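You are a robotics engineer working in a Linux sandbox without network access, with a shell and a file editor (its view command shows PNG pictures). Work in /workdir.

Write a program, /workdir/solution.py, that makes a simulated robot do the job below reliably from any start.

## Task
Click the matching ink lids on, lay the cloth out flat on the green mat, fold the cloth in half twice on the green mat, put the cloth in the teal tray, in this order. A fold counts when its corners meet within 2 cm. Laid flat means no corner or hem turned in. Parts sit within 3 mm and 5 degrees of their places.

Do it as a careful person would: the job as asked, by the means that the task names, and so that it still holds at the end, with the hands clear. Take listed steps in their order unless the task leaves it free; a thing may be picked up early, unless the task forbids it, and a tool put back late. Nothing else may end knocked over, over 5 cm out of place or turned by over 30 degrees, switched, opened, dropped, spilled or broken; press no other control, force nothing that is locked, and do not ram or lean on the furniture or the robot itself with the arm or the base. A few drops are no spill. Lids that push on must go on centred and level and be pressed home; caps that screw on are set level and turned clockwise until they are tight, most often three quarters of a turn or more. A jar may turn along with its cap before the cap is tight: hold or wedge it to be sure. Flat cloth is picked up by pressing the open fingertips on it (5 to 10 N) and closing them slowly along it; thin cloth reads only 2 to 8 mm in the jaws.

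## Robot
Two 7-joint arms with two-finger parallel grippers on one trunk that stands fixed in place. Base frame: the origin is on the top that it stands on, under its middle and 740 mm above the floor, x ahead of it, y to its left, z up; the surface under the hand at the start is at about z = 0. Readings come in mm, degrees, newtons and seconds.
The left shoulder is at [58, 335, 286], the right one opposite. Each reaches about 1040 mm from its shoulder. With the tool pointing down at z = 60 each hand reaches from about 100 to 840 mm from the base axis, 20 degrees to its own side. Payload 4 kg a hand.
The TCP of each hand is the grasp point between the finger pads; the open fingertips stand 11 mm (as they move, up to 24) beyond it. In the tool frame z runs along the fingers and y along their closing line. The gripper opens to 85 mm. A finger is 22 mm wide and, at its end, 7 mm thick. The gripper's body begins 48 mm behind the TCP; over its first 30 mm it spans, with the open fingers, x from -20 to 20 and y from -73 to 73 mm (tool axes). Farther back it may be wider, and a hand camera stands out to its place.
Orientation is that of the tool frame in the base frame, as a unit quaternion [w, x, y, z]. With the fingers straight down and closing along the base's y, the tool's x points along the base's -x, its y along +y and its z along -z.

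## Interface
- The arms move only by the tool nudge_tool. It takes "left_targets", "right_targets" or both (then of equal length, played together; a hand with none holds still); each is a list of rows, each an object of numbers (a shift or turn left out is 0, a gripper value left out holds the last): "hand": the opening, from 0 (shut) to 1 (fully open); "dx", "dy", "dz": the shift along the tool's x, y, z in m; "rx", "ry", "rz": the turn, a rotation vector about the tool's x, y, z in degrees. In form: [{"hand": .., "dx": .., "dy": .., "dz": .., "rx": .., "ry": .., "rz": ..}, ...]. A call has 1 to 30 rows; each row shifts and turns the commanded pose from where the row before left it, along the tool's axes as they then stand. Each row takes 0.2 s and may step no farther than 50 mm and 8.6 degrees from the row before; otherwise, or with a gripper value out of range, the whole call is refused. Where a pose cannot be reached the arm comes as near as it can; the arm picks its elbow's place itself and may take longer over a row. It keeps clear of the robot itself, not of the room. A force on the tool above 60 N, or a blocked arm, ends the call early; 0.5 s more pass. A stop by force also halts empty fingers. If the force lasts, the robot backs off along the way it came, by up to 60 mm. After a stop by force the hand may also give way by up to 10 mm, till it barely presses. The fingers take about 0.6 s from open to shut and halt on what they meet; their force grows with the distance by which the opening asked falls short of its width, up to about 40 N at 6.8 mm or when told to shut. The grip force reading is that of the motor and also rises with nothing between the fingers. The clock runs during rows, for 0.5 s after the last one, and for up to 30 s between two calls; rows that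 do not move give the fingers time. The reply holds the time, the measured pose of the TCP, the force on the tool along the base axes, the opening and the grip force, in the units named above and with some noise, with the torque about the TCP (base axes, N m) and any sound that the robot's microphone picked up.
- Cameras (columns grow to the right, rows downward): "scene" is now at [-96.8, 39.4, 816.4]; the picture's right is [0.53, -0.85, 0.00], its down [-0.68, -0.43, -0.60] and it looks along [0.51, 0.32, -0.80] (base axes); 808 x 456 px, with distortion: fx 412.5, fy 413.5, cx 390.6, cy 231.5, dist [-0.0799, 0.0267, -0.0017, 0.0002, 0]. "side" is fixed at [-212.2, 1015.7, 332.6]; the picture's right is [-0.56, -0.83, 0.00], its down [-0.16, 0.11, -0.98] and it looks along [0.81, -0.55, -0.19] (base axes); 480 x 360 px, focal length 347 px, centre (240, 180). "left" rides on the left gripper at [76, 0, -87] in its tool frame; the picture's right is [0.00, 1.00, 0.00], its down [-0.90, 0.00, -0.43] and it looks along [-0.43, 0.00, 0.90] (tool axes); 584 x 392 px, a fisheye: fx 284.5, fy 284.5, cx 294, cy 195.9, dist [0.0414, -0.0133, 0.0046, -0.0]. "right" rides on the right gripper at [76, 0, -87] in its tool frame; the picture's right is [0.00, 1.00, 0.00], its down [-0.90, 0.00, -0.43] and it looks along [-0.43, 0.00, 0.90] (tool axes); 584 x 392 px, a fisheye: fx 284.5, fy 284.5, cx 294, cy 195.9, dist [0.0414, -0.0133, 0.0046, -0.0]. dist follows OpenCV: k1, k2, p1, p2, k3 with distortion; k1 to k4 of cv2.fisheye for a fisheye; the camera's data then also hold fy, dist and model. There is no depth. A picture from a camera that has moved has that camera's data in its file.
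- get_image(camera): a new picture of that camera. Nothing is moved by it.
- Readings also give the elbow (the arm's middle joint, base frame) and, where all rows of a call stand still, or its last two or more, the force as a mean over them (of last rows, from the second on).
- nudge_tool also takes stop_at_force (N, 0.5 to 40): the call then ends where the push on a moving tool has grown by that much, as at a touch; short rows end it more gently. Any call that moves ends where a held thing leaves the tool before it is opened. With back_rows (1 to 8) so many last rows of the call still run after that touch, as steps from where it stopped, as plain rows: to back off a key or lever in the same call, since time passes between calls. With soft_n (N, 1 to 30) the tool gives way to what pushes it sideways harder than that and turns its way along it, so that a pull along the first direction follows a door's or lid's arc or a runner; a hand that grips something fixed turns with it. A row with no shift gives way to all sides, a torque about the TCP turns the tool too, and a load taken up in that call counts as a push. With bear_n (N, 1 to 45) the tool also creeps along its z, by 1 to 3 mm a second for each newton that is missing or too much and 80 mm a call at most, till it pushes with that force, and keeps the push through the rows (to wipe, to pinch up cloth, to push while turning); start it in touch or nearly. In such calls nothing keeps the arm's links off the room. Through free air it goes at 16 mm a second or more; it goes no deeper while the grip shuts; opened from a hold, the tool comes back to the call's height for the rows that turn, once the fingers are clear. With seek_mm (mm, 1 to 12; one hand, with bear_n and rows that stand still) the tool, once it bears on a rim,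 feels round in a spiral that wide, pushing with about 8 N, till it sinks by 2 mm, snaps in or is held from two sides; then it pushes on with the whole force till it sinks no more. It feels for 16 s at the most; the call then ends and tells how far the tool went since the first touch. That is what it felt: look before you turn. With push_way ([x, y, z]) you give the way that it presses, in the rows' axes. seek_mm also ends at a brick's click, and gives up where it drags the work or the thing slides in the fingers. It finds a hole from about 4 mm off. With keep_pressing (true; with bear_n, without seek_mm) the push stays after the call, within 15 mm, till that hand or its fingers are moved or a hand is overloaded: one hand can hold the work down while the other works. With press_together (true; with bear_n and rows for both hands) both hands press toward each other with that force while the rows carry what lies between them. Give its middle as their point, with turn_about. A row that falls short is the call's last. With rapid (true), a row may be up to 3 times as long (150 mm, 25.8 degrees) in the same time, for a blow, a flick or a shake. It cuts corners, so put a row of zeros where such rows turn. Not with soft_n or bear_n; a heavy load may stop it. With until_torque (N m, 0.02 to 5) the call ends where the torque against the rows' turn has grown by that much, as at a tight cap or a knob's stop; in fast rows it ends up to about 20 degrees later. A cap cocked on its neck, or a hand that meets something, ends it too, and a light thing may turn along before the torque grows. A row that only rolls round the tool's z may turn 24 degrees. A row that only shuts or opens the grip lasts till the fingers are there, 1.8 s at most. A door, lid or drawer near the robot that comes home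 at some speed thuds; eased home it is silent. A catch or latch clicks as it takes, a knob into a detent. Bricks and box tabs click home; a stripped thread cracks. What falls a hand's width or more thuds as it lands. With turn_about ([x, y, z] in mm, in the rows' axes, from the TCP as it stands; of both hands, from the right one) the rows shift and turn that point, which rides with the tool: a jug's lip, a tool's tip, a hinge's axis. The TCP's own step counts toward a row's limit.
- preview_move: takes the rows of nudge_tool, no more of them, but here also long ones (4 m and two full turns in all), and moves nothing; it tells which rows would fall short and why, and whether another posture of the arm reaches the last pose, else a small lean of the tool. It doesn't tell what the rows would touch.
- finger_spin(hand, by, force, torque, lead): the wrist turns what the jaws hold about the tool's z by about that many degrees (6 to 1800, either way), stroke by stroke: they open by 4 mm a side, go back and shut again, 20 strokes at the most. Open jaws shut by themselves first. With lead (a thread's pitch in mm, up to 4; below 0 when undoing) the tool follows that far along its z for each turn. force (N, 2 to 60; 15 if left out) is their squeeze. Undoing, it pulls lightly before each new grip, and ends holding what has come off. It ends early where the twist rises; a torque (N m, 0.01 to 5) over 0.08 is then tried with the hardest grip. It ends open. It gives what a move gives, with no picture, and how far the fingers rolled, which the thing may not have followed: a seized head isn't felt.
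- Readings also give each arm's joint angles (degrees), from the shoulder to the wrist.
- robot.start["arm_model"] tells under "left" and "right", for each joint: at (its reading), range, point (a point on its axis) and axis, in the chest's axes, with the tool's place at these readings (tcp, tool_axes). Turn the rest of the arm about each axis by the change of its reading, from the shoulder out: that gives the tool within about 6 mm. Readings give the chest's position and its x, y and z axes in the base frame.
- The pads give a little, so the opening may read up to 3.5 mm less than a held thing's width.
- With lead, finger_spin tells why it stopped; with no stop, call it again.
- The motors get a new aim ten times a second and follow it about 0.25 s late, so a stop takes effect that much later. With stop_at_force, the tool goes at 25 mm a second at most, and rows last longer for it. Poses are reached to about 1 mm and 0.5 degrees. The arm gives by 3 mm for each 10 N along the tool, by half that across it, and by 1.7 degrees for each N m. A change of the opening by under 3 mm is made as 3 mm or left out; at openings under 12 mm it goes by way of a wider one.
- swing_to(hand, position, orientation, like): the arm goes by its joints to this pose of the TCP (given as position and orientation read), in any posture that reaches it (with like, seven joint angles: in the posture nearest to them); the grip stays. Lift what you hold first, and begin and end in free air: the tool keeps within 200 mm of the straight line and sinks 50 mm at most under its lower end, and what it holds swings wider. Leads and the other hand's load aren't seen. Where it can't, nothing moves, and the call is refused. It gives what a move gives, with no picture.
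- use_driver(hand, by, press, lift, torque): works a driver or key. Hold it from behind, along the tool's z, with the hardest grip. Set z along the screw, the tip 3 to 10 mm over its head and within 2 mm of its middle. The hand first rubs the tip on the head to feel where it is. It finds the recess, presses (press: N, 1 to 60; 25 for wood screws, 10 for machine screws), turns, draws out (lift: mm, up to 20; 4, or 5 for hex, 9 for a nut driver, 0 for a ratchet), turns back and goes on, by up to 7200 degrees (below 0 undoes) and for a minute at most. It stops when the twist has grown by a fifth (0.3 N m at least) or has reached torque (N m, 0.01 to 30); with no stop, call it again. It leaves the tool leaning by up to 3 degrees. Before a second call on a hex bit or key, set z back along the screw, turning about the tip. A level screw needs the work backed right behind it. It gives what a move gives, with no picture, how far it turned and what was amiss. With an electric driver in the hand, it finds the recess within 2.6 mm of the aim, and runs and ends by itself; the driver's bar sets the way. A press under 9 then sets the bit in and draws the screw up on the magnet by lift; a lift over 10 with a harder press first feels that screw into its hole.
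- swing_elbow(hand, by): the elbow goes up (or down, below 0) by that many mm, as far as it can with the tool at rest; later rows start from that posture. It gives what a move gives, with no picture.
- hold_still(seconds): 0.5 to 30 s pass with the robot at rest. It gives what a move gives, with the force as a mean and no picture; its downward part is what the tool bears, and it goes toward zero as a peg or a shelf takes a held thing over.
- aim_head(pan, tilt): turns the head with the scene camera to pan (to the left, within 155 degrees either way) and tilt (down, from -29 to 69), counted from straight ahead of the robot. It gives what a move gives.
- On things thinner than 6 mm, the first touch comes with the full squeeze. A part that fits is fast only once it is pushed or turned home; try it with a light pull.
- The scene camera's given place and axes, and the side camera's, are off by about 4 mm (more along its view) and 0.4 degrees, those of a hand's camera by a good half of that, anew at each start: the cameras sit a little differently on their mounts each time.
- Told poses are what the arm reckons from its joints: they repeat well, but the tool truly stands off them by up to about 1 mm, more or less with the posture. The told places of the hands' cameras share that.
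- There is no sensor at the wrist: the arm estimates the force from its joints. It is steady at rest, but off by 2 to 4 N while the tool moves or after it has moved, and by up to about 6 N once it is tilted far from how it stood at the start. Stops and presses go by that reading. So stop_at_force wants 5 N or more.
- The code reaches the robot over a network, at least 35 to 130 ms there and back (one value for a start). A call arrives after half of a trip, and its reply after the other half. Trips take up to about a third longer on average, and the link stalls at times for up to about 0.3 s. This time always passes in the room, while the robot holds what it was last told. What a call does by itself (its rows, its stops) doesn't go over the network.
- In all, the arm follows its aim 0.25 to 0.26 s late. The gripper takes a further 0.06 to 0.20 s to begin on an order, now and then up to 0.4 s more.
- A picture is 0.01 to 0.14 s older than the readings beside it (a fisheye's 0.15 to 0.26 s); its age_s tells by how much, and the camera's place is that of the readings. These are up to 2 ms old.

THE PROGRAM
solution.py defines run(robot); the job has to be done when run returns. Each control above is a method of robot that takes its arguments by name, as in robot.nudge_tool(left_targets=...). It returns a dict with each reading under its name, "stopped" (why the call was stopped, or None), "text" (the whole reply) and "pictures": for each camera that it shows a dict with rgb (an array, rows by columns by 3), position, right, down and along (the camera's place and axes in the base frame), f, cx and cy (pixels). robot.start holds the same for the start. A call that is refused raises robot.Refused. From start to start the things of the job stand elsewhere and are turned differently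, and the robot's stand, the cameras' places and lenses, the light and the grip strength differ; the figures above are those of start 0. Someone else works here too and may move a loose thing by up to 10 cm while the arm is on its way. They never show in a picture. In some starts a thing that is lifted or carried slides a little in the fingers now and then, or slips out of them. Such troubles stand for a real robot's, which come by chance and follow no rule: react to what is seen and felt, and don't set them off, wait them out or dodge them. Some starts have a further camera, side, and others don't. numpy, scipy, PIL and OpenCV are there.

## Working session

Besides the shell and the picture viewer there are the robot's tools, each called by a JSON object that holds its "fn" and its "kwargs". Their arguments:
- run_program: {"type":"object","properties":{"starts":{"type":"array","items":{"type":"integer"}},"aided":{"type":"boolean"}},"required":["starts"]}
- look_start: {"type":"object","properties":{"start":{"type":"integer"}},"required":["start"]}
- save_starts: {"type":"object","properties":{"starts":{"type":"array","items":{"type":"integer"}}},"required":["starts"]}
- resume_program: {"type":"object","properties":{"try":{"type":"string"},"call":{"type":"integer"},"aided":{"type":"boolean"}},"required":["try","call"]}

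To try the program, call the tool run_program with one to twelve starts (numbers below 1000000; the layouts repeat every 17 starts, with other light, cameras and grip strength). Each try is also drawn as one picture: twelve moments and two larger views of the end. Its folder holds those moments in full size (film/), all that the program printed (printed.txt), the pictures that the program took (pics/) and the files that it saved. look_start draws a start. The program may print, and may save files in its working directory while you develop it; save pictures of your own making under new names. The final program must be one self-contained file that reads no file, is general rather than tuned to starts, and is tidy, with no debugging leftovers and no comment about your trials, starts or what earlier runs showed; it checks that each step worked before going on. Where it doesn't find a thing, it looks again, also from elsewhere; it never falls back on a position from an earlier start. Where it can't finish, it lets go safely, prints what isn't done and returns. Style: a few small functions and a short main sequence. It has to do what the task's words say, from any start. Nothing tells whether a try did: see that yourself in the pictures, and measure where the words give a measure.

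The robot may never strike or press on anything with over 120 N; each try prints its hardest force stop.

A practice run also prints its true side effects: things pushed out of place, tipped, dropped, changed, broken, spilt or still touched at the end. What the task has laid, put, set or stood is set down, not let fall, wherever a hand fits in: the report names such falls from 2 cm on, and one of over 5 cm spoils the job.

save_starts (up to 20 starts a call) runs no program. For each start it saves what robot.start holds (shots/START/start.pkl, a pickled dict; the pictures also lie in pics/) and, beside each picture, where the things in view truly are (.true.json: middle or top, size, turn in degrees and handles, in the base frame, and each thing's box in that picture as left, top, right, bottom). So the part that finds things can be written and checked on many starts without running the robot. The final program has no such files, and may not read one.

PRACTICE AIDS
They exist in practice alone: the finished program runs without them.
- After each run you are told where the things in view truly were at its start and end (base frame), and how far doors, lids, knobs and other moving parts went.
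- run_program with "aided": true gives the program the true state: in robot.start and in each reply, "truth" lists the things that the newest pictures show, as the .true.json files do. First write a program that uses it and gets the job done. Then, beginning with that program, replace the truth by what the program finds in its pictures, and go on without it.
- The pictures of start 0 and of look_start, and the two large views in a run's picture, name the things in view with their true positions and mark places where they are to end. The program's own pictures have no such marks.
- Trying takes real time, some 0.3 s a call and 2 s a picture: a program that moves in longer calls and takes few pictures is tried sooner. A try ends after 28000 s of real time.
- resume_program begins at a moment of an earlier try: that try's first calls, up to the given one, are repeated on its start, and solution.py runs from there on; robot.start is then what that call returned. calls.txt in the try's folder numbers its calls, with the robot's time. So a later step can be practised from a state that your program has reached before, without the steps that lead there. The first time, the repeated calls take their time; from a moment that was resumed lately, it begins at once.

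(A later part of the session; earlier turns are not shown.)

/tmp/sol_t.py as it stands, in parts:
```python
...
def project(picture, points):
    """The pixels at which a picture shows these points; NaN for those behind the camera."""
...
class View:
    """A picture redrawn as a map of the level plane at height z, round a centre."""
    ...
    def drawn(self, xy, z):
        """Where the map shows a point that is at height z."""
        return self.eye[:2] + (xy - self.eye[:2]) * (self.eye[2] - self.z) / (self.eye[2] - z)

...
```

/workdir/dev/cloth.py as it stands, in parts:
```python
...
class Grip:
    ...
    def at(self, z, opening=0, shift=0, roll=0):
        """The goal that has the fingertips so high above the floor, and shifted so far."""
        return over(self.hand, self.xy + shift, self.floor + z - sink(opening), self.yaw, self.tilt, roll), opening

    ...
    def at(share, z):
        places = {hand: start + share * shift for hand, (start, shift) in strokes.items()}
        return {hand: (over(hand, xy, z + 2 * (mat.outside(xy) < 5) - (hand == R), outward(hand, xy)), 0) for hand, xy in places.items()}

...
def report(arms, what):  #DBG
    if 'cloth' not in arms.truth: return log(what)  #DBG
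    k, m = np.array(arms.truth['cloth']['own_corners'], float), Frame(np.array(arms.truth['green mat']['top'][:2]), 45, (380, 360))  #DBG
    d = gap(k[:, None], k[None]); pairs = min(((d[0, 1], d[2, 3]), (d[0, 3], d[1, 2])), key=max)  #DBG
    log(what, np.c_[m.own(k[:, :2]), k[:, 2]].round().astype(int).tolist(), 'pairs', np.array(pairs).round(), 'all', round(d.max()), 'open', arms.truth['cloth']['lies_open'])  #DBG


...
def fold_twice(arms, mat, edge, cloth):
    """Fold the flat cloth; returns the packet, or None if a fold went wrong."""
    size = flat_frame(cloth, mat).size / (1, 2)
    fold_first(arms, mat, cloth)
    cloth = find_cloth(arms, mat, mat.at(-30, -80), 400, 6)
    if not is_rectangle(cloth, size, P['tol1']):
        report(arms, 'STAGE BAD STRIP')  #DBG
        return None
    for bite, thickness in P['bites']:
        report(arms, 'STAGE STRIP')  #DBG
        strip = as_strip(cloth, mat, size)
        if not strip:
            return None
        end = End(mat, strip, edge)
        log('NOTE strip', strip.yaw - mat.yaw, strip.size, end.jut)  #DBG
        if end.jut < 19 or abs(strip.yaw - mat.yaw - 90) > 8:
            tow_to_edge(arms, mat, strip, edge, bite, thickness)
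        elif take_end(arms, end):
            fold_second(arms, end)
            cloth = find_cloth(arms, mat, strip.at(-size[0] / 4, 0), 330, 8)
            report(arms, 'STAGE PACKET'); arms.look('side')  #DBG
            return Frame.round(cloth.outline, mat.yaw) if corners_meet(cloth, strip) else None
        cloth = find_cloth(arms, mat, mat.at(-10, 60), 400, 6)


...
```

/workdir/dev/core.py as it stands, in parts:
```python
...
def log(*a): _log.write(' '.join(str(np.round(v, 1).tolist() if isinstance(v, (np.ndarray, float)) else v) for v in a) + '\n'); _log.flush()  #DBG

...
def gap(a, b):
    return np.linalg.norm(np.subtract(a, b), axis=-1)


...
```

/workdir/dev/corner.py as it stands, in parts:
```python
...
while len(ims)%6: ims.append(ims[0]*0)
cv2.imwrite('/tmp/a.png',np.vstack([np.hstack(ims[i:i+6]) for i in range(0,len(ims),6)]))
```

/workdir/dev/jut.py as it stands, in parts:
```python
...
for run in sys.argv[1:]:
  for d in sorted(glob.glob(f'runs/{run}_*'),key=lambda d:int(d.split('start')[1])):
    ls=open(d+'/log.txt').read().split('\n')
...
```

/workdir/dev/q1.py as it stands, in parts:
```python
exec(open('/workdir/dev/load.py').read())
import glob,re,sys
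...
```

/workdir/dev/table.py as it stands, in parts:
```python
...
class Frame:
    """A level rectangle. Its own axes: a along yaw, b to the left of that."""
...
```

{"fn": "run_program", "kwargs": {"starts": [34,35,36,38,39,40,41,42,43,44,45,46]}}

```text
start 34: the program ran to its end; ended at 781 s after 390 calls; force stops 0; side effects: stamp cloth is still touched; picture: runs/127_start34/film.png
truly, at the start (base frame, mm): ink pad block middle [408.0, 327.0, 13.0], turned -143.0 degrees; red ink pad lid middle [236.0, 298.0, 8.0], turned -52.0 degrees; green ink pad lid middle [386.0, 438.0, 8.0], turned -139.0 degrees; blue ink pad lid middle [291.0, 369.0, 8.0], turned 104.0 degrees; cloth middle [532.0, 186.0, 18.0], its own corners [[568.0, 146.0, 3.0], [477.0, 77.0, 9.0], [415.0, 255.0, 1.0], [614.0, 254.0, 40.0]], 28% lying open; green mat top [677.0, 500.0, 2.0], turned -135.0 degrees; cloth tray top [847.0, 781.0, 4.0], turned -138.0 degrees
truly, at the end (base frame, mm): ink pad block middle [406.0, 327.0, 13.0], turned -143.0 degrees; red ink pad lid middle [457.0, 366.0, 25.0], turned -55.0 degrees; green ink pad lid middle [406.0, 327.0, 25.0], turned -144.0 degrees; blue ink pad lid middle [354.0, 289.0, 25.0], turned 127.0 degrees; cloth middle [547.0, 80.0, 6.0], its own corners [[640.0, 146.0, 12.0], [696.0, 162.0, 12.0], [413.0, 193.0, 1.0], [445.0, 4.0, 2.0]], 62% lying open; green mat top [677.0, 500.0, 2.0], turned -135.0 degrees; cloth tray top [847.0, 781.0, 4.0], turned -138.0 degrees; typesetting slate middle [194.0, -180.0, -249.0], turned -135.0 degrees

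start 35: the program ran to its end; ended at 376 s after 194 calls; force stops 0; side effects: none; picture: runs/127_start35/film.png
truly, at the start (base frame, mm): ink pad block middle [363.0, 317.0, 13.0], turned 52.0 degrees; red ink pad lid middle [507.0, 352.0, 8.0], turned 130.0 degrees; green ink pad lid middle [449.0, 441.0, 9.0], turned -60.0 degrees; blue ink pad lid middle [233.0, 311.0, 8.0], turned -33.0 degrees; cloth middle [550.0, 144.0, 18.0], its own corners [[617.0, 91.0, 1.0], [548.0, 20.0, 1.0], [426.0, 128.0, 15.0], [573.0, 268.0, 2.0]], 36% lying open; green mat top [677.0, 500.0, 2.0], turned -135.0 degrees; cloth tray top [901.0, 737.0, 4.0], turned -135.0 degrees
truly, at the end (base frame, mm): ink pad block middle [363.0, 321.0, 13.0], turned 52.0 degrees; red ink pad lid middle [323.0, 271.0, 25.0], turned 141.0 degrees; green ink pad lid middle [363.0, 321.0, 25.0], turned -39.0 degrees; blue ink pad lid middle [403.0, 371.0, 25.0], turned 51.0 degrees; cloth middle [909.0, 740.0, 8.0], its own corners [[812.0, 736.0, 6.0], [807.0, 745.0, 5.0], [808.0, 748.0, 11.0], [814.0, 738.0, 5.0]], 28% lying open; green mat top [677.0, 500.0, 2.0], turned -135.0 degrees; cloth tray top [901.0, 737.0, 4.0], turned -135.0 degrees

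start 36: the program ran to its end; ended at 781 s after 447 calls; force stops 0; side effects: none; picture: runs/127_start36/film.png
truly, at the start (base frame, mm): ink pad block middle [448.0, 412.0, 14.0], turned -151.0 degrees; red ink pad lid middle [294.0, 367.0, 8.0], turned -138.0 degrees; green ink pad lid middle [371.0, 479.0, 8.0], turned 5.0 degrees; blue ink pad lid middle [190.0, 344.0, 8.0], turned -15.0 degrees; cloth middle [503.0, 239.0, 19.0], its own corners [[552.0, 176.0, 1.0], [464.0, 150.0, 3.0], [380.0, 269.0, 22.0], [561.0, 263.0, 3.0]], 23% lying open; green mat top [641.0, 535.0, 2.0], turned -135.0 degrees; cloth tray top [830.0, 792.0, 4.0], turned -133.0 degrees
truly, at the end (base frame, mm): ink pad block middle [338.0, 346.0, 13.0], turned -149.0 degrees; red ink pad lid middle [393.0, 379.0, 25.0], turned -150.0 degrees; green ink pad lid middle [338.0, 346.0, 25.0], turned 30.0 degrees; blue ink pad lid middle [283.0, 313.0, 25.0], turned 30.0 degrees; cloth middle [648.0, 519.0, 3.0], its own corners [[440.0, 502.0, 3.0], [637.0, 309.0, 3.0], [857.0, 532.0, 3.0], [661.0, 728.0, 3.0]], 100% lying open; green mat top [641.0, 535.0, 2.0], turned -135.0 degrees; cloth tray top [830.0, 792.0, 4.0], turned -133.0 degrees; teal tray middle [830.0, 792.0, 13.0], turned -133.0 degrees

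start 38: the program ran to its end; ended at 348 s after 188 calls; force stops 0; side effects: none; picture: runs/127_start38/film.png
truly, at the start (base frame, mm): ink pad block middle [404.0, 296.0, 13.0], turned -137.0 degrees; red ink pad lid middle [287.0, 338.0, 8.0], turned 115.0 degrees; green ink pad lid middle [426.0, 419.0, 8.0], turned -146.0 degrees; blue ink pad lid middle [328.0, 399.0, 8.0], turned 117.0 degrees; cloth middle [553.0, 163.0, 17.0], its own corners [[583.0, 116.0, 3.0], [492.0, 56.0, 20.0], [439.0, 244.0, 17.0], [622.0, 190.0, 38.0]], 26% lying open; green mat top [677.0, 500.0, 2.0], turned -135.0 degrees; cloth tray top [878.0, 755.0, 4.0], turned -138.0 degrees
truly, at the end (base frame, mm): ink pad block middle [397.0, 305.0, 13.0], turned -136.0 degrees; red ink pad lid middle [443.0, 349.0, 25.0], turned -137.0 degrees; green ink pad lid middle [397.0, 305.0, 25.0], turned -136.0 degrees; blue ink pad lid middle [350.0, 260.0, 25.0], turned 134.0 degrees; cloth middle [873.0, 732.0, 8.0], its own corners [[779.0, 713.0, 18.0], [773.0, 723.0, 17.0], [776.0, 728.0, 15.0], [780.0, 713.0, 12.0]], 27% lying open; green mat top [677.0, 500.0, 2.0], turned -135.0 degrees; cloth tray top [878.0, 755.0, 4.0], turned -138.0 degrees

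start 39: the program ran to its end; ended at 476 s after 237 calls; force stops 0; side effects: none; picture: runs/127_start39/film.png
truly, at the start (base frame, mm): ink pad block middle [419.0, 309.0, 13.0], turned -136.0 degrees; red ink pad lid middle [306.0, 335.0, 8.0], turned 18.0 degrees; green ink pad lid middle [405.0, 440.0, 8.0], turned -148.0 degrees; blue ink pad lid middle [335.0, 404.0, 8.0], turned 142.0 degrees; cloth middle [570.0, 156.0, 17.0], its own corners [[628.0, 110.0, 1.0], [542.0, 54.0, 1.0], [456.0, 177.0, 9.0], [624.0, 246.0, 3.0]], 33% lying open; green mat top [677.0, 500.0, 2.0], turned -135.0 degrees; cloth tray top [885.0, 737.0, 4.0], turned -135.0 degrees
truly, at the end (base frame, mm): ink pad block middle [417.0, 311.0, 13.0], turned -134.0 degrees; red ink pad lid middle [461.0, 357.0, 25.0], turned 136.0 degrees; green ink pad lid middle [417.0, 311.0, 25.0], turned -134.0 degrees; blue ink pad lid middle [373.0, 265.0, 25.0], turned 136.0 degrees; cloth middle [894.0, 719.0, 9.0], its own corners [[799.0, 691.0, 7.0], [817.0, 685.0, 11.0], [795.0, 710.0, 5.0], [797.0, 691.0, 5.0]], 27% lying open; green mat top [677.0, 500.0, 2.0], turned -135.0 degrees; cloth tray top [885.0, 737.0, 4.0], turned -135.0 degrees

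start 40: the program ran to its end; ended at 380 s after 204 calls; force stops 0; side effects: none; picture: runs/127_start40/film.png
truly, at the start (base frame, mm): ink pad block middle [422.0, 308.0, 13.0], turned -132.0 degrees; red ink pad lid middle [294.0, 296.0, 8.0], turned -1.0 degrees; green ink pad lid middle [398.0, 469.0, 8.0], turned -170.0 degrees; blue ink pad lid middle [345.0, 378.0, 8.0], turned -127.0 degrees; cloth middle [510.0, 174.0, 19.0], its own corners [[578.0, 130.0, 1.0], [493.0, 73.0, 1.0], [384.0, 180.0, 1.0], [574.0, 274.0, 2.0]], 32% lying open; green mat top [677.0, 500.0, 2.0], turned -135.0 degrees; cloth tray top [897.0, 734.0, 4.0], turned -132.0 degrees
truly, at the end (base frame, mm): ink pad block middle [418.0, 319.0, 13.0], turned -133.0 degrees; red ink pad lid middle [462.0, 366.0, 25.0], turned 46.0 degrees; green ink pad lid middle [418.0, 319.0, 25.0], turned -133.0 degrees; blue ink pad lid middle [374.0, 273.0, 25.0], turned -133.0 degrees; cloth middle [908.0, 733.0, 9.0], its own corners [[810.0, 722.0, 6.0], [810.0, 723.0, 14.0], [809.0, 725.0, 15.0], [811.0, 726.0, 5.0]], 26% lying open; green mat top [677.0, 500.0, 2.0], turned -135.0 degrees; cloth tray top [897.0, 734.0, 4.0], turned -132.0 degrees

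start 41: the program ran to its end; ended at 448 s after 234 calls; force stops 0; side effects: none; picture: runs/127_start41/film.png
truly, at the start (base frame, mm): ink pad block middle [414.0, 316.0, 13.0], turned 54.0 degrees; red ink pad lid middle [252.0, 330.0, 8.0], turned 32.0 degrees; green ink pad lid middle [414.0, 436.0, 8.0], turned -145.0 degrees; blue ink pad lid middle [362.0, 386.0, 8.0], turned -162.0 degrees; cloth middle [538.0, 204.0, 19.0], its own corners [[587.0, 141.0, 1.0], [499.0, 115.0, 3.0], [416.0, 234.0, 22.0], [596.0, 227.0, 3.0]], 23% lying open; green mat top [677.0, 500.0, 2.0], turned -135.0 degrees; cloth tray top [885.0, 737.0, 4.0], turned -135.0 degrees
truly, at the end (base frame, mm): ink pad block middle [411.0, 314.0, 13.0], turned 54.0 degrees; red ink pad lid middle [373.0, 262.0, 25.0], turned 54.0 degrees; green ink pad lid middle [411.0, 314.0, 25.0], turned -126.0 degrees; blue ink pad lid middle [448.0, 366.0, 25.0], turned -125.0 degrees; cloth middle [893.0, 713.0, 9.0], its own corners [[798.0, 682.0, 7.0], [797.0, 691.0, 8.0], [797.0, 698.0, 11.0], [798.0, 685.0, 5.0]], 26% lying open; green mat top [677.0, 500.0, 2.0], turned -135.0 degrees; cloth tray top [885.0, 737.0, 4.0], turned -135.0 degrees
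Not done, as the cloth cannot be found: the cloth is not folded in the tray; the ink pads may be out of place

start 42: the program ran to its end; ended at 499 s after 257 calls; force stops 0; side effects: none; picture: runs/127_start42/film.png
truly, at the start (base frame, mm): ink pad block middle [417.0, 302.0, 13.0], turned -133.0 degrees; red ink pad lid middle [298.0, 323.0, 8.0], turned 101.0 degrees; green ink pad lid middle [417.0, 412.0, 8.0], turned 107.0 degrees; blue ink pad lid middle [339.0, 392.0, 8.0], turned -154.0 degrees; cloth middle [592.0, 162.0, 18.0], its own corners [[632.0, 98.0, 1.0], [537.0, 74.0, 1.0], [471.0, 209.0, 1.0], [685.0, 295.0, 20.0]], 32% lying open; green mat top [677.0, 500.0, 2.0], turned -135.0 degrees; cloth tray top [893.0, 745.0, 4.0], turned -135.0 degrees
truly, at the end (base frame, mm): ink pad block middle [415.0, 301.0, 13.0], turned -133.0 degrees; red ink pad lid middle [459.0, 348.0, 25.0], turned 137.0 degrees; green ink pad lid middle [415.0, 301.0, 25.0], turned 136.0 degrees; blue ink pad lid middle [372.0, 255.0, 25.0], turned -132.0 degrees; cloth middle [897.0, 723.0, 9.0], its own corners [[804.0, 691.0, 17.0], [806.0, 706.0, 14.0], [802.0, 701.0, 17.0], [804.0, 692.0, 15.0]], 26% lying open; green mat top [677.0, 500.0, 2.0], turned -135.0 degrees; cloth tray top [893.0, 745.0, 4.0], turned -135.0 degrees

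start 43: the program ran to its end; ended at 790 s after 352 calls; force stops 0; side effects: stamp cloth is still touched; picture: runs/127_start43/film.png
truly, at the start (base frame, mm): ink pad block middle [502.0, 384.0, 14.0], turned -114.0 degrees; red ink pad lid middle [327.0, 316.0, 8.0], turned -136.0 degrees; green ink pad lid middle [408.0, 451.0, 8.0], turned 137.0 degrees; blue ink pad lid middle [285.0, 251.0, 8.0], turned -65.0 degrees; cloth middle [538.0, 204.0, 19.0], its own corners [[587.0, 141.0, 1.0], [499.0, 115.0, 3.0], [416.0, 234.0, 22.0], [596.0, 227.0, 3.0]], 23% lying open; green mat top [677.0, 500.0, 2.0], turned -135.0 degrees; cloth tray top [885.0, 737.0, 4.0], turned -135.0 degrees
truly, at the end (base frame, mm): ink pad block middle [379.0, 358.0, 13.0], turned -114.0 degrees; red ink pad lid middle [405.0, 417.0, 25.0], turned -113.0 degrees; green ink pad lid middle [379.0, 358.0, 25.0], turned 157.0 degrees; blue ink pad lid middle [353.0, 300.0, 25.0], turned -24.0 degrees; cloth middle [514.0, 89.0, 5.0], its own corners [[326.0, 94.0, 3.0], [514.0, 281.0, 1.0], [636.0, 63.0, 0.0], [503.0, -27.0, 44.0]], 74% lying open; green mat top [677.0, 500.0, 2.0], turned -135.0 degrees; cloth tray top [885.0, 737.0, 4.0], turned -135.0 degrees; typesetting slate middle [194.0, -180.0, -249.0], turned -135.0 degrees

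start 44: the program ran to its end; ended at 785 s after 353 calls; force stops 0; side effects: stamp cloth is still touched; picture: runs/127_start44/film.png
truly, at the start (base frame, mm): ink pad block middle [513.0, 379.0, 14.0], turned -152.0 degrees; red ink pad lid middle [368.0, 305.0, 8.0], turned -86.0 degrees; green ink pad lid middle [391.0, 399.0, 8.0], turned -25.0 degrees; blue ink pad lid middle [271.0, 349.0, 8.0], turned 145.0 degrees; cloth middle [538.0, 204.0, 19.0], its own corners [[587.0, 141.0, 1.0], [499.0, 115.0, 3.0], [416.0, 234.0, 22.0], [596.0, 227.0, 3.0]], 23% lying open; green mat top [677.0, 500.0, 2.0], turned -135.0 degrees; cloth tray top [885.0, 737.0, 4.0], turned -135.0 degrees
truly, at the end (base frame, mm): ink pad block middle [401.0, 336.0, 13.0], turned -153.0 degrees; red ink pad lid middle [457.0, 366.0, 25.0], turned -63.0 degrees; green ink pad lid middle [401.0, 336.0, 25.0], turned 27.0 degrees; blue ink pad lid middle [344.0, 307.0, 25.0], turned 117.0 degrees; cloth middle [492.0, 103.0, 3.0], its own corners [[500.0, -88.0, 16.0], [683.0, 76.0, 1.0], [496.0, 298.0, 9.0], [328.0, 103.0, 9.0]], 90% lying open; green mat top [677.0, 500.0, 2.0], turned -135.0 degrees; cloth tray top [885.0, 737.0, 4.0], turned -135.0 degrees; typesetting slate middle [194.0, -180.0, -249.0], turned -135.0 degrees

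start 45: the program ran to its end; ended at 423 s after 223 calls; force stops 0; side effects: none; picture: runs/127_start45/film.png
truly, at the start (base frame, mm): ink pad block middle [373.0, 261.0, 13.0], turned -135.0 degrees; red ink pad lid middle [254.0, 317.0, 8.0], turned 170.0 degrees; green ink pad lid middle [352.0, 401.0, 8.0], turned -54.0 degrees; blue ink pad lid middle [328.0, 337.0, 8.0], turned -130.0 degrees; cloth middle [542.0, 132.0, 21.0], its own corners [[608.0, 92.0, 3.0], [525.0, 32.0, 1.0], [418.0, 123.0, 15.0], [590.0, 238.0, 2.0]], 28% lying open; green mat top [641.0, 464.0, 2.0], turned -135.0 degrees; cloth tray top [840.0, 727.0, 4.0], turned -136.0 degrees
truly, at the end (base frame, mm): ink pad block middle [374.0, 261.0, 13.0], turned -135.0 degrees; red ink pad lid middle [419.0, 307.0, 25.0], turned -135.0 degrees; green ink pad lid middle [374.0, 261.0, 25.0], turned -46.0 degrees; blue ink pad lid middle [328.0, 216.0, 25.0], turned -135.0 degrees; cloth middle [848.0, 709.0, 8.0], its own corners [[747.0, 690.0, 7.0], [760.0, 672.0, 14.0], [755.0, 689.0, 17.0], [748.0, 691.0, 5.0]], 27% lying open; green mat top [641.0, 464.0, 2.0], turned -135.0 degrees; cloth tray top [840.0, 727.0, 4.0], turned -136.0 degrees

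start 46: the program ran to its end; ended at 401 s after 204 calls; force stops 0; side effects: none; picture: runs/127_start46/film.png
truly, at the start (base frame, mm): ink pad block middle [397.0, 331.0, 13.0], turned -140.0 degrees; red ink pad lid middle [277.0, 320.0, 8.0], turned -37.0 degrees; green ink pad lid middle [404.0, 449.0, 8.0], turned 46.0 degrees; blue ink pad lid middle [323.0, 391.0, 8.0], turned -116.0 degrees; cloth middle [539.0, 164.0, 16.0], its own corners [[584.0, 116.0, 1.0], [505.0, 39.0, 1.0], [447.0, 204.0, 1.0], [661.0, 251.0, 7.0]], 35% lying open; green mat top [677.0, 500.0, 2.0], turned -135.0 degrees; cloth tray top [879.0, 748.0, 4.0], turned -132.0 degrees
truly, at the end (base frame, mm): ink pad block middle [394.0, 331.0, 13.0], turned -141.0 degrees; red ink pad lid middle [444.0, 371.0, 25.0], turned 39.0 degrees; green ink pad lid middle [394.0, 331.0, 25.0], turned 39.0 degrees; blue ink pad lid middle [344.0, 291.0, 25.0], turned -140.0 degrees; cloth middle [878.0, 731.0, 8.0], its own corners [[786.0, 698.0, 6.0], [780.0, 710.0, 5.0], [781.0, 716.0, 6.0], [784.0, 701.0, 5.0]], 28% lying open; green mat top [677.0, 500.0, 2.0], turned -135.0 degrees; cloth tray top [879.0, 748.0, 4.0], turned -132.0 degrees
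```

```bash
cd /workdir; bash dev/s.sh 127; python3 dev/shear.py 127; grep -c leant runs/127_*/log.txt
```

```text
== runs/127_start34

  LIDS(80) P[-1,0] g4.8/1.7 P[0,1] g3.6/2.3 s s s s 
  FLAT(254) g3.1/2.7 V12/6/0 STRIP(288) jut-314.7@180.2 g3.1 STRIP(309) jut25.0@92.9 g2.3 PACKET(335) bey[1.2, 8.2] V7/11/788 REJECTED(335) g5.7 rope173 g4.0 TR rope282 g2.7 TR rope301 g2.3 TR rope345 g4.8/0.0 hem197 g2.7 TR rope341 g2.7/4.8 hem82. g11.5 TR rope281 g2.7 TR rope257 g4.0 TR rope235 P[0,-1] g0.0/0.0 P[0,-1] g0.0/0.0 P[0,-1] g0.0/0.0 ![349] P[0,-1] ![355] g0.0/0.0 g8.0 TR rope242 g4.0 TR FAILED time cap
== runs/127_start35

  LIDS(99) P[-1,0] g5.1/6.4 P[0,-1] g2.9/3.8 s s 
  FLAT(261) g2.6/3.8 V6/3/0 STRIP(290) jut-319.8@180.3 g3.2 STRIP(312) jut20.1@90.6 g2.9 PACKET(338) bey[0.0, 10.7] V12/10/0 g6.1 TRAY(369) V22/12/0 DONE(375)
== runs/127_start36
T:the green lid was missed T:the blue lid or pad is no longer where it was T:the blue lid or pad is no longer where it was T:the blue lid or pad is no longer where it was T:the blue lid or pad is no longer where it was T:the blue lid or pad is no longer where it was T:the blue lid or pad is no longer where it was T:the blue lid or pad is no longer where it was 
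  LIDS(159) P[-1,0] g10.8/6.0 P[0,-1] g1.9/4.3 s s s s b b s s 
  FLAT(410) g3.6/2.9 V10/7/0 STRIP(445) jut-307.2@179.8 g2.9 STRIP(468) jut23.8@92.9 g2.4 PACKET(495) bey[1.3, 20.2] V9/15/18 REJECTED(495) g4.8 TR rope383 g1.7/3.6 hem248 P[-1,0] g5.5/5.3 P[0,1] g1.9/4.3 s 
  FLAT(683) g3.1/1.2 V103/8/900 BAD STRIP(713) REJECTED(713) s s s FAILED time cap
== runs/127_start38

  LIDS(102) P[-1,0] g3.6/4.4 P[0,1] g2.4/7.6 s 
  FLAT(239) g4.0/4.0 V6/7/0 STRIP(266) jut-307.3@180.6 g2.4 STRIP(288) jut21.6@91.4 g2.8 PACKET(313) bey[0.9, 7.6] V6/7/0 g2.8 TRAY(343) V14/7/0 DONE(347)
== runs/127_start39
T:the red lid did not click 
  LIDS(159) P[-1,0] g7.1/4.3 P[0,-1] ![123] P[0,1] g5.3/2.5 s s s s 
  FLAT(357) g3.7/2.8 V4/3/0 STRIP(392) jut-311.2@179.5 g2.8 STRIP(414) jut25.2@93.9 g2.5 PACKET(440) bey[1.0, 9.8] V10/10/47 g3.7 TRAY(471) V23/12/0 DONE(475)
== runs/127_start40

  LIDS(101) P[-1,0] g4.3/5.9 P[0,1] g2.3/5.6 s s s 
  FLAT(262) g2.9/2.9 V6/6/0 STRIP(298) jut-309.1@179.5 g2.3 STRIP(320) jut24.0@90.0 g2.3 PACKET(345) bey[2.9, 4.8] V8/11/0 g3.6 TRAY(375) V11/4/0 DONE(380)
== runs/127_start41

  LIDS(88) P[-1,0] g5.9/5.3 P[0,1] g2.4/5.3 s s s s b b s s 
  FLAT(319) g3.5/3.3 V6/7/0 STRIP(354) jut-308.3@180.0 g2.9 STRIP(375) jut24.0@90.0 g2.4 PACKET(400) bey[0.8, 14.3] V11/12/0 g3.5 TRAY(431) V32/9/0 REJECTED(431) FAILED the cloth cannot be found 444.0
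== runs/127_start42

  LIDS(78) P[-1,0] g5.2/5.2 lost P[-1,0] g10.9/3.6 P[0,1] g2.3/2.3 ![110] s s s s b s 
  FLAT(296) g4.4/3.1 V115/10/2356 BAD STRIP(326) REJECTED(326) s s 
  FLAT(381) g3.9/3.1 V6/4/0 STRIP(416) jut-308.4@179.7 g2.9 STRIP(439) jut24.5@90.3 g2.9 PACKET(464) bey[0.5, 6.2] V5/8/0 g3.1 TRAY(495) V22/7/0 DONE(499)
== runs/127_start43

  LIDS(85) P[-1,0] g12.6/4.8 P[0,-1] g8.5/6.7 s s s s b b s P[-1,0] g4.8/5.5 P[0,-1] g6.3/3.3 s s s s b s g4.1 TR rope322 g7.0/3.3 lost hem65. g3.7 TR rope309 g3.0/5.5 hem12. g3.0 TR rope251 g5.9 TR rope309 g3.7/5.5 hem207 P[-1,0] g7.0/4.4 P[0,-1] FAILED time cap
== runs/127_start44

  LIDS(88) P[-1,0] g6.4/12.4 P[0,1] g7.6/14.0 P[0,-1] g7.2/6.4 s s s s b b s P[0,1] g5.2/8.4 s s s 
  FLAT(474) g3.2/3.2 V7/6/0 STRIP(510) jut-308.3@180.0 g2.8 STRIP(533) jut22.4@92.8 g2.8 PACKET(561) bey[1.3, 0.0] V14/43/344 REJECTED(561) g6.4 TR rope207 g4.8 TR rope276 g2.8 TR rope355 g7.6/4.8 hem262 P[-1,0] g6.4/4.8 P[0,1] FAILED time cap
== runs/127_start45
T:the red lid was missed 
  LIDS(98) P[-1,0] g4.8/4.4 P[0,1] g6.4/4.8 s s s s b b s 
  FLAT(305) g3.6/2.8 V10/6/0 STRIP(338) jut-313.5@180.0 g2.4 STRIP(360) jut26.6@89.3 g2.4 PACKET(385) bey[7.8, 0.1] V5/10/0 g4.4 TRAY(418) V13/10/0 DONE(422)
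== runs/127_start46

  LIDS(86) P[0,-1] g12.4/8.4 P[-1,0] g7.2/5.6 P[0,1] g3.2/5.2 s 
  FLAT(292) g2.0/2.4 V11/8/0 STRIP(320) jut-302.2@180.0 g2.8 STRIP(341) jut29.0@90.0 g2.4 PACKET(366) bey[1.8, 6.9] V7/9/0 g3.2 TRAY(396) V14/8/0 DONE(400)
runs/127_start34/log.txt:0
runs/127_start35/log.txt:0
runs/127_start36/log.txt:0
runs/127_start38/log.txt:0
runs/127_start39/log.txt:0
runs/127_start40/log.txt:0
runs/127_start41/log.txt:0
runs/127_start42/log.txt:0
runs/127_start43/log.txt:0
runs/127_start44/log.txt:0
runs/127_start45/log.txt:0
runs/127_start46/log.txt:0Traceback (most recent call last):
  File "/workdir/dev/shear.py", line 7, in <module>
    k=np.array(eval(re.search(r'\[\[.*?\]\]',l).group(0)),float)
                    ^^^^^^^^^^^^^^^^^^^^^^^^^^^^^^^^^
AttributeError: 'NoneType' object has no attribute 'group'
```

```bash
cd /workdir; cat dev/load.py; cat > dev/pk.py <<'E'
import sys,glob,re,pickle
exec(open('/workdir/dev/load.py').read())
tiles=[]
for run in sys.argv[1].split(','):
  for d in sorted(glob.glob(f'runs/{run}_*'),key=lambda d:int(d.split('start')[1])):
    last=None
    for l in open(d+'/log.txt'):
        m=re.match(r'\[(\d+)\] picture left',l)
        if m: last=int(m.group(1))
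        if l.startswith('STAGE PACKET'):
            pic,truth,rd=pickle.load(open(f'{d}/look{last:03d}_left.pkl','rb'))
            if 'cloth' not in truth: continue
            k=np.array(truth['cloth']['own_corners'],float)
            c=k[k[:,2].argmin(),:2]+np.array([0,30])
            v=View(pic,c,60,8,0.4)
            g=v.rgb.copy(); m=np.median(g[130:230,100:200].reshape(-1,3),0)
            im=np.clip((g/m-0.55)/0.6*255,0,255).astype(np.uint8)
            for i,p in enumerate(k):
                q=((v.drawn(p[:2],p[2])-v.origin)/0.4).astype(int); cv2.circle(im,tuple(map(int,q)),2,[(255,0,0),(0,0,255),(255,0,255),(255,160,0)][i],-1)
            im=np.ascontiguousarray(im[::-1])
            cv2.putText(im,d[5:].replace('_start','_')+f' {gap(k[:,None],k[None]).max():.0f}',(3,14),0,0.5,(255,0,0),1)
            tiles.append(im)
n=5; lo=int(sys.argv[2]) if len(sys.argv)>2 else 0
tiles=tiles[lo:lo+20]
while len(tiles)%n: tiles.append(tiles[0]*0)
cv2.imwrite('/tmp/a.png',np.vstack([np.hstack(tiles[i:i+n]) for i in range(0,len(tiles),n)])[...,::-1])
E
python3 dev/pk.py 126,123,121
```

```text
import os,glob,json,sys
os.chdir('/tmp')
exec(''.join(open('/workdir/dev/'+f).read() for f in ('core.py','vision.py','lids.py','table.py','cloth.py')))
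os.chdir('/workdir')
```

View /tmp/a.png

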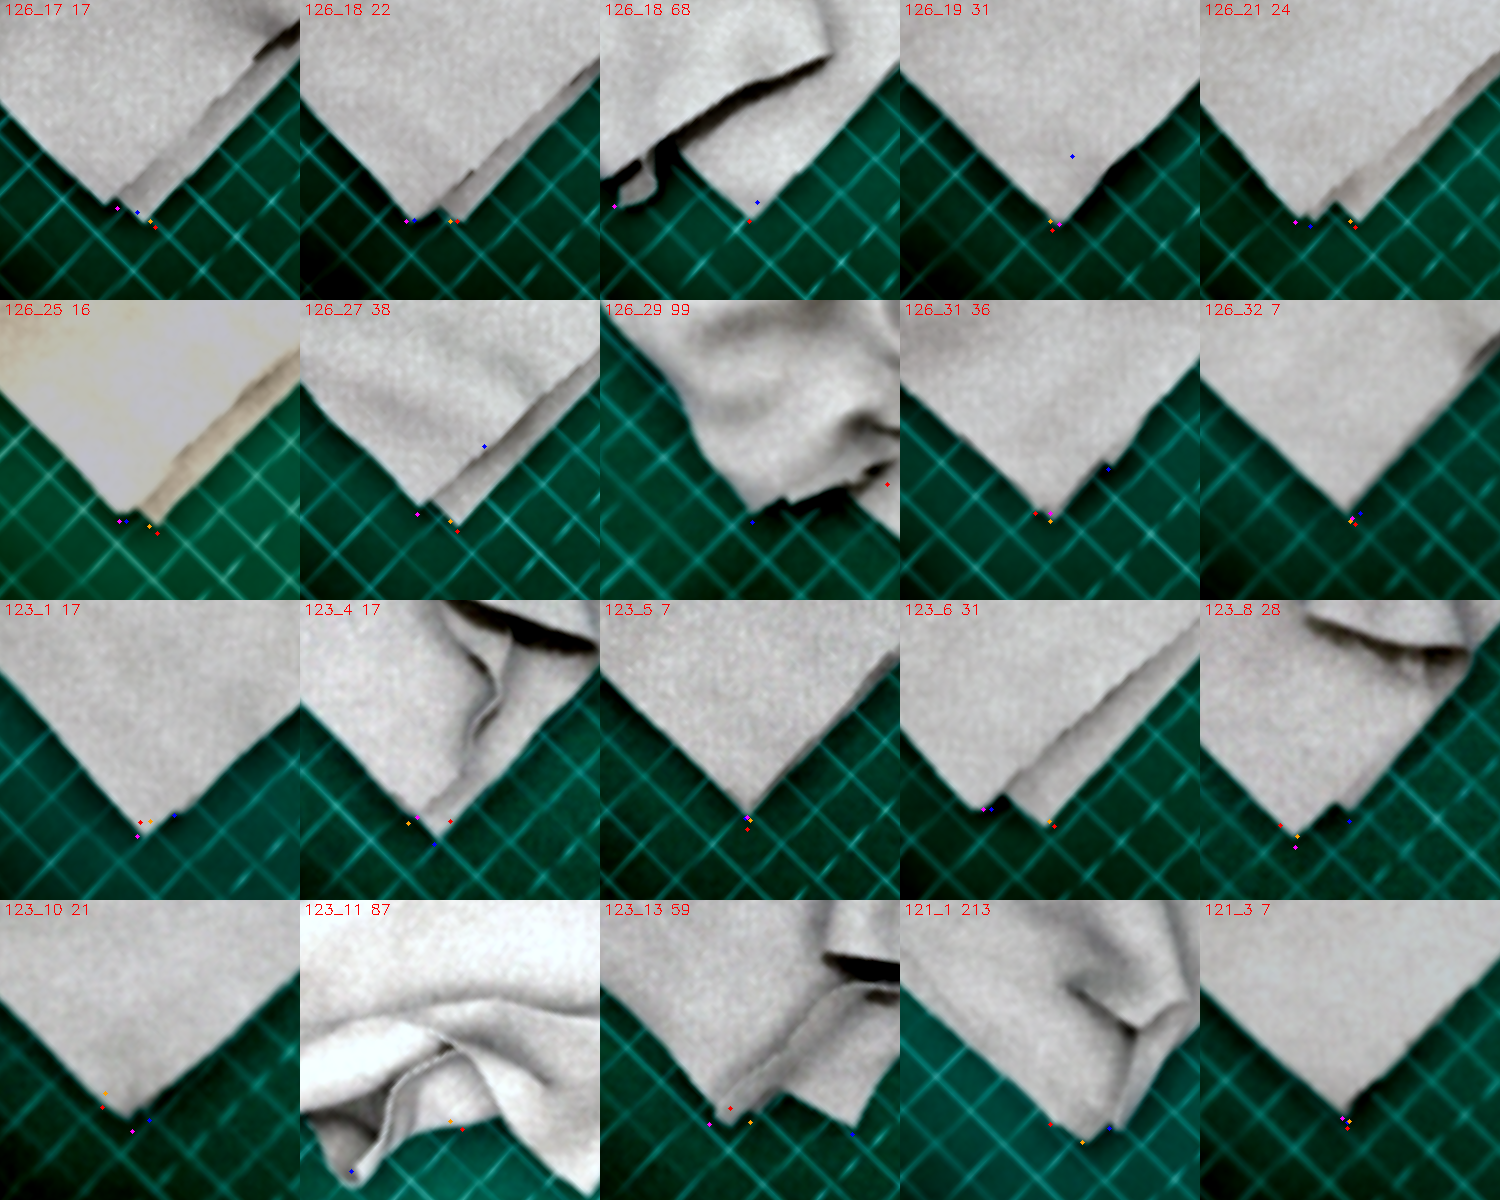

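```bash
cd /workdir; cat > dev/pk2.py <<'E'
import sys,glob,re,pickle
exec(open('/workdir/dev/load.py').read())
tiles=[]
for run in sys.argv[1].split(','):
  for d in sorted(glob.glob(f'runs/{run}_*'),key=lambda d:int(d.split('start')[1])):
    last=None; mat=None
    for l in open(d+'/log.txt'):
        if l.startswith('   green') and mat is None: pass
        m=re.match(r'\[(\d+)\] picture left',l)
        if m: last=int(m.group(1))
        if l.startswith('   green'):
            g=re.findall(r'\[.*?\]',l); sz=eval(g[1])
            if max(sz)>300: mat=Frame(eval(g[0]),float(l.split(']')[1].split()[0]),sz)
        if l.startswith('   cloth'): mid=eval(re.findall(r'\[.*?\]',l)[0])
        if l.startswith('STAGE PACKET'):
            pic,truth,rd=pickle.load(open(f'{d}/look{last:03d}_left.pkl','rb'))
            v=View(pic,mat.at(*mid),150,8,0.6)
            g=v.rgb.copy(); m=np.median(g[200:300,200:300].reshape(-1,3),0)
            im=np.clip((g/m-0.55)/0.6*255,0,255).astype(np.uint8)
            if 'cloth' in truth:
              k=np.array(truth['cloth']['own_corners'],float)
              for i,p in enumerate(k):
                q=((v.drawn(p[:2],p[2])-v.origin)/0.6).astype(int); cv2.circle(im,tuple(map(int,q)),2,[(255,0,0),(0,0,255),(255,0,255),(255,160,0)][i],-1)
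            im=np.ascontiguousarray(im[::-1])
            im=cv2.warpAffine(im,cv2.getRotationMatrix2D((250,250),45,1),(500,500))[80:420,80:420].copy()
            cv2.putText(im,d[5:].replace('_start','_')+(f' {gap(k[:,None],k[None]).max():.0f}' if 'cloth' in truth else ''),(3,14),0,0.5,(255,0,0),1)
            tiles.append(im)
n=4; lo=int(sys.argv[2]) if len(sys.argv)>2 else 0
tiles=tiles[lo:lo+16]
while len(tiles)%n: tiles.append(tiles[0]*0)
cv2.imwrite('/tmp/a.png',np.vstack([np.hstack(tiles[i:i+n]) for i in range(0,len(tiles),n)])[...,::-1])
E
python3 dev/pk2.py 127
```

```text
(no output)
```

View /tmp/a.png

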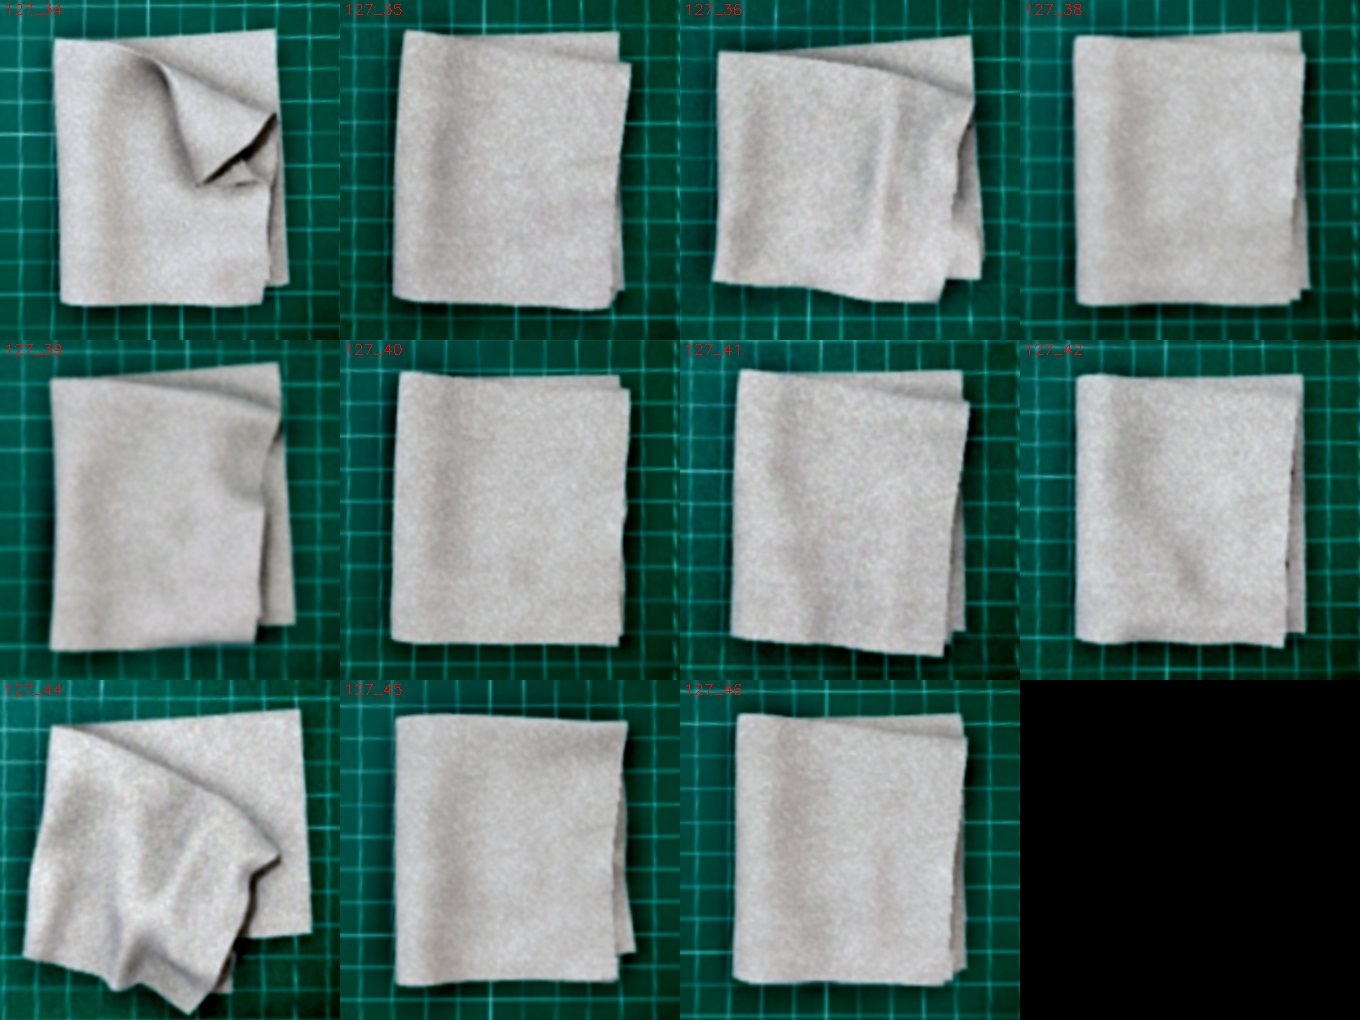

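```bash
cd /workdir; cat > dev/pk3.py <<'E'
import sys,glob,re,pickle
exec(open('/workdir/dev/load.py').read())
tiles=[]
for run in sys.argv[1].split(','):
  for d in sorted(glob.glob(f'runs/{run}_*'),key=lambda d:int(d.split('start')[1])):
    last=None; mat=None
    for l in open(d+'/log.txt'):
        m=re.match(r'\[(\d+)\] picture left',l)
        if m: last=int(m.group(1))
        if l.startswith('   green'):
            g=re.findall(r'\[.*?\]',l); sz=eval(g[1])
            if max(sz)>300: mat=Frame(eval(g[0]),float(l.split(']')[1].split()[0]),sz)
        if l.startswith('   cloth'): mid=eval(re.findall(r'\[.*?\]',l)[0])
        if l.startswith('PEEK taken'):
            pic,truth,rd=pickle.load(open(f'{d}/look{last:03d}_left.pkl','rb'))
            v=View(pic,mat.at(*mid),200,6,0.8)
            g=v.rgb.copy(); m=np.median(g[200:300,200:300].reshape(-1,3),0)
            im=np.clip((g/m-0.35)/0.8*255,0,255).astype(np.uint8)
            im=np.ascontiguousarray(im[::-1])
            im=cv2.warpAffine(im,cv2.getRotationMatrix2D((250,250),45,1),(500,500))[120:380,40:460].copy()
            cv2.putText(im,d[5:].replace('_start','_'),(3,14),0,0.5,(255,0,0),1)
            tiles.append(im)
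n=3; lo=int(sys.argv[2]) if len(sys.argv)>2 else 0
tiles=tiles[lo:lo+15]
while len(tiles)%n: tiles.append(tiles[0]*0)
cv2.imwrite('/tmp/a.png',np.vstack([np.hstack(tiles[i:i+n]) for i in range(0,len(tiles),n)])[...,::-1])
E
python3 dev/pk3.py 127
cat > dev/pk4.py <<'E'
import sys,glob,re,pickle
exec(open('/workdir/dev/load.py').read())
tiles=[]
for s in sys.argv[2].split(','):
    d=f'runs/{sys.argv[1]}_start{s}'; last=None; mat=None; row_=[]
    for l in open(d+'/log.txt'):
        m=re.match(r'\[(\d+)\] picture side',l)
        if m: last=int(m.group(1))
        if l.startswith('   green'):
            g=re.findall(r'\[.*?\]',l); sz=eval(g[1])
            if max(sz)>300: mat=Frame(eval(g[0]),float(l.split(']')[1].split()[0]),sz)
        if l.startswith(('PEEK taken','PEEK over','PEEK left')) and len(row_)<3:
            pic,truth,rd=pickle.load(open(f'{d}/look{last:03d}_side.pkl','rb'))
            u,v=project(pic,np.r_[mat.at(0,200 if 'taken' in l else 0),20][None]); u,v=int(u[0]),int(v[0])
            im=cv2.resize(np.pad(pic['rgb'],((60,60),(60,60),(0,0)))[v+60-30:v+60+30,u+60-55:u+60+55],None,fx=4,fy=4,interpolation=cv2.INTER_CUBIC)
            cv2.putText(im,s+l[4:11].strip(),(3,14),0,0.5,(255,0,0),1); row_.append(im)
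    tiles.append(np.hstack(row_))
cv2.imwrite('/tmp/b.png',np.vstack(tiles)[...,::-1])
E
python3 dev/pk4.py 127 34,36,39,44,40
```

```text
(no output)
```

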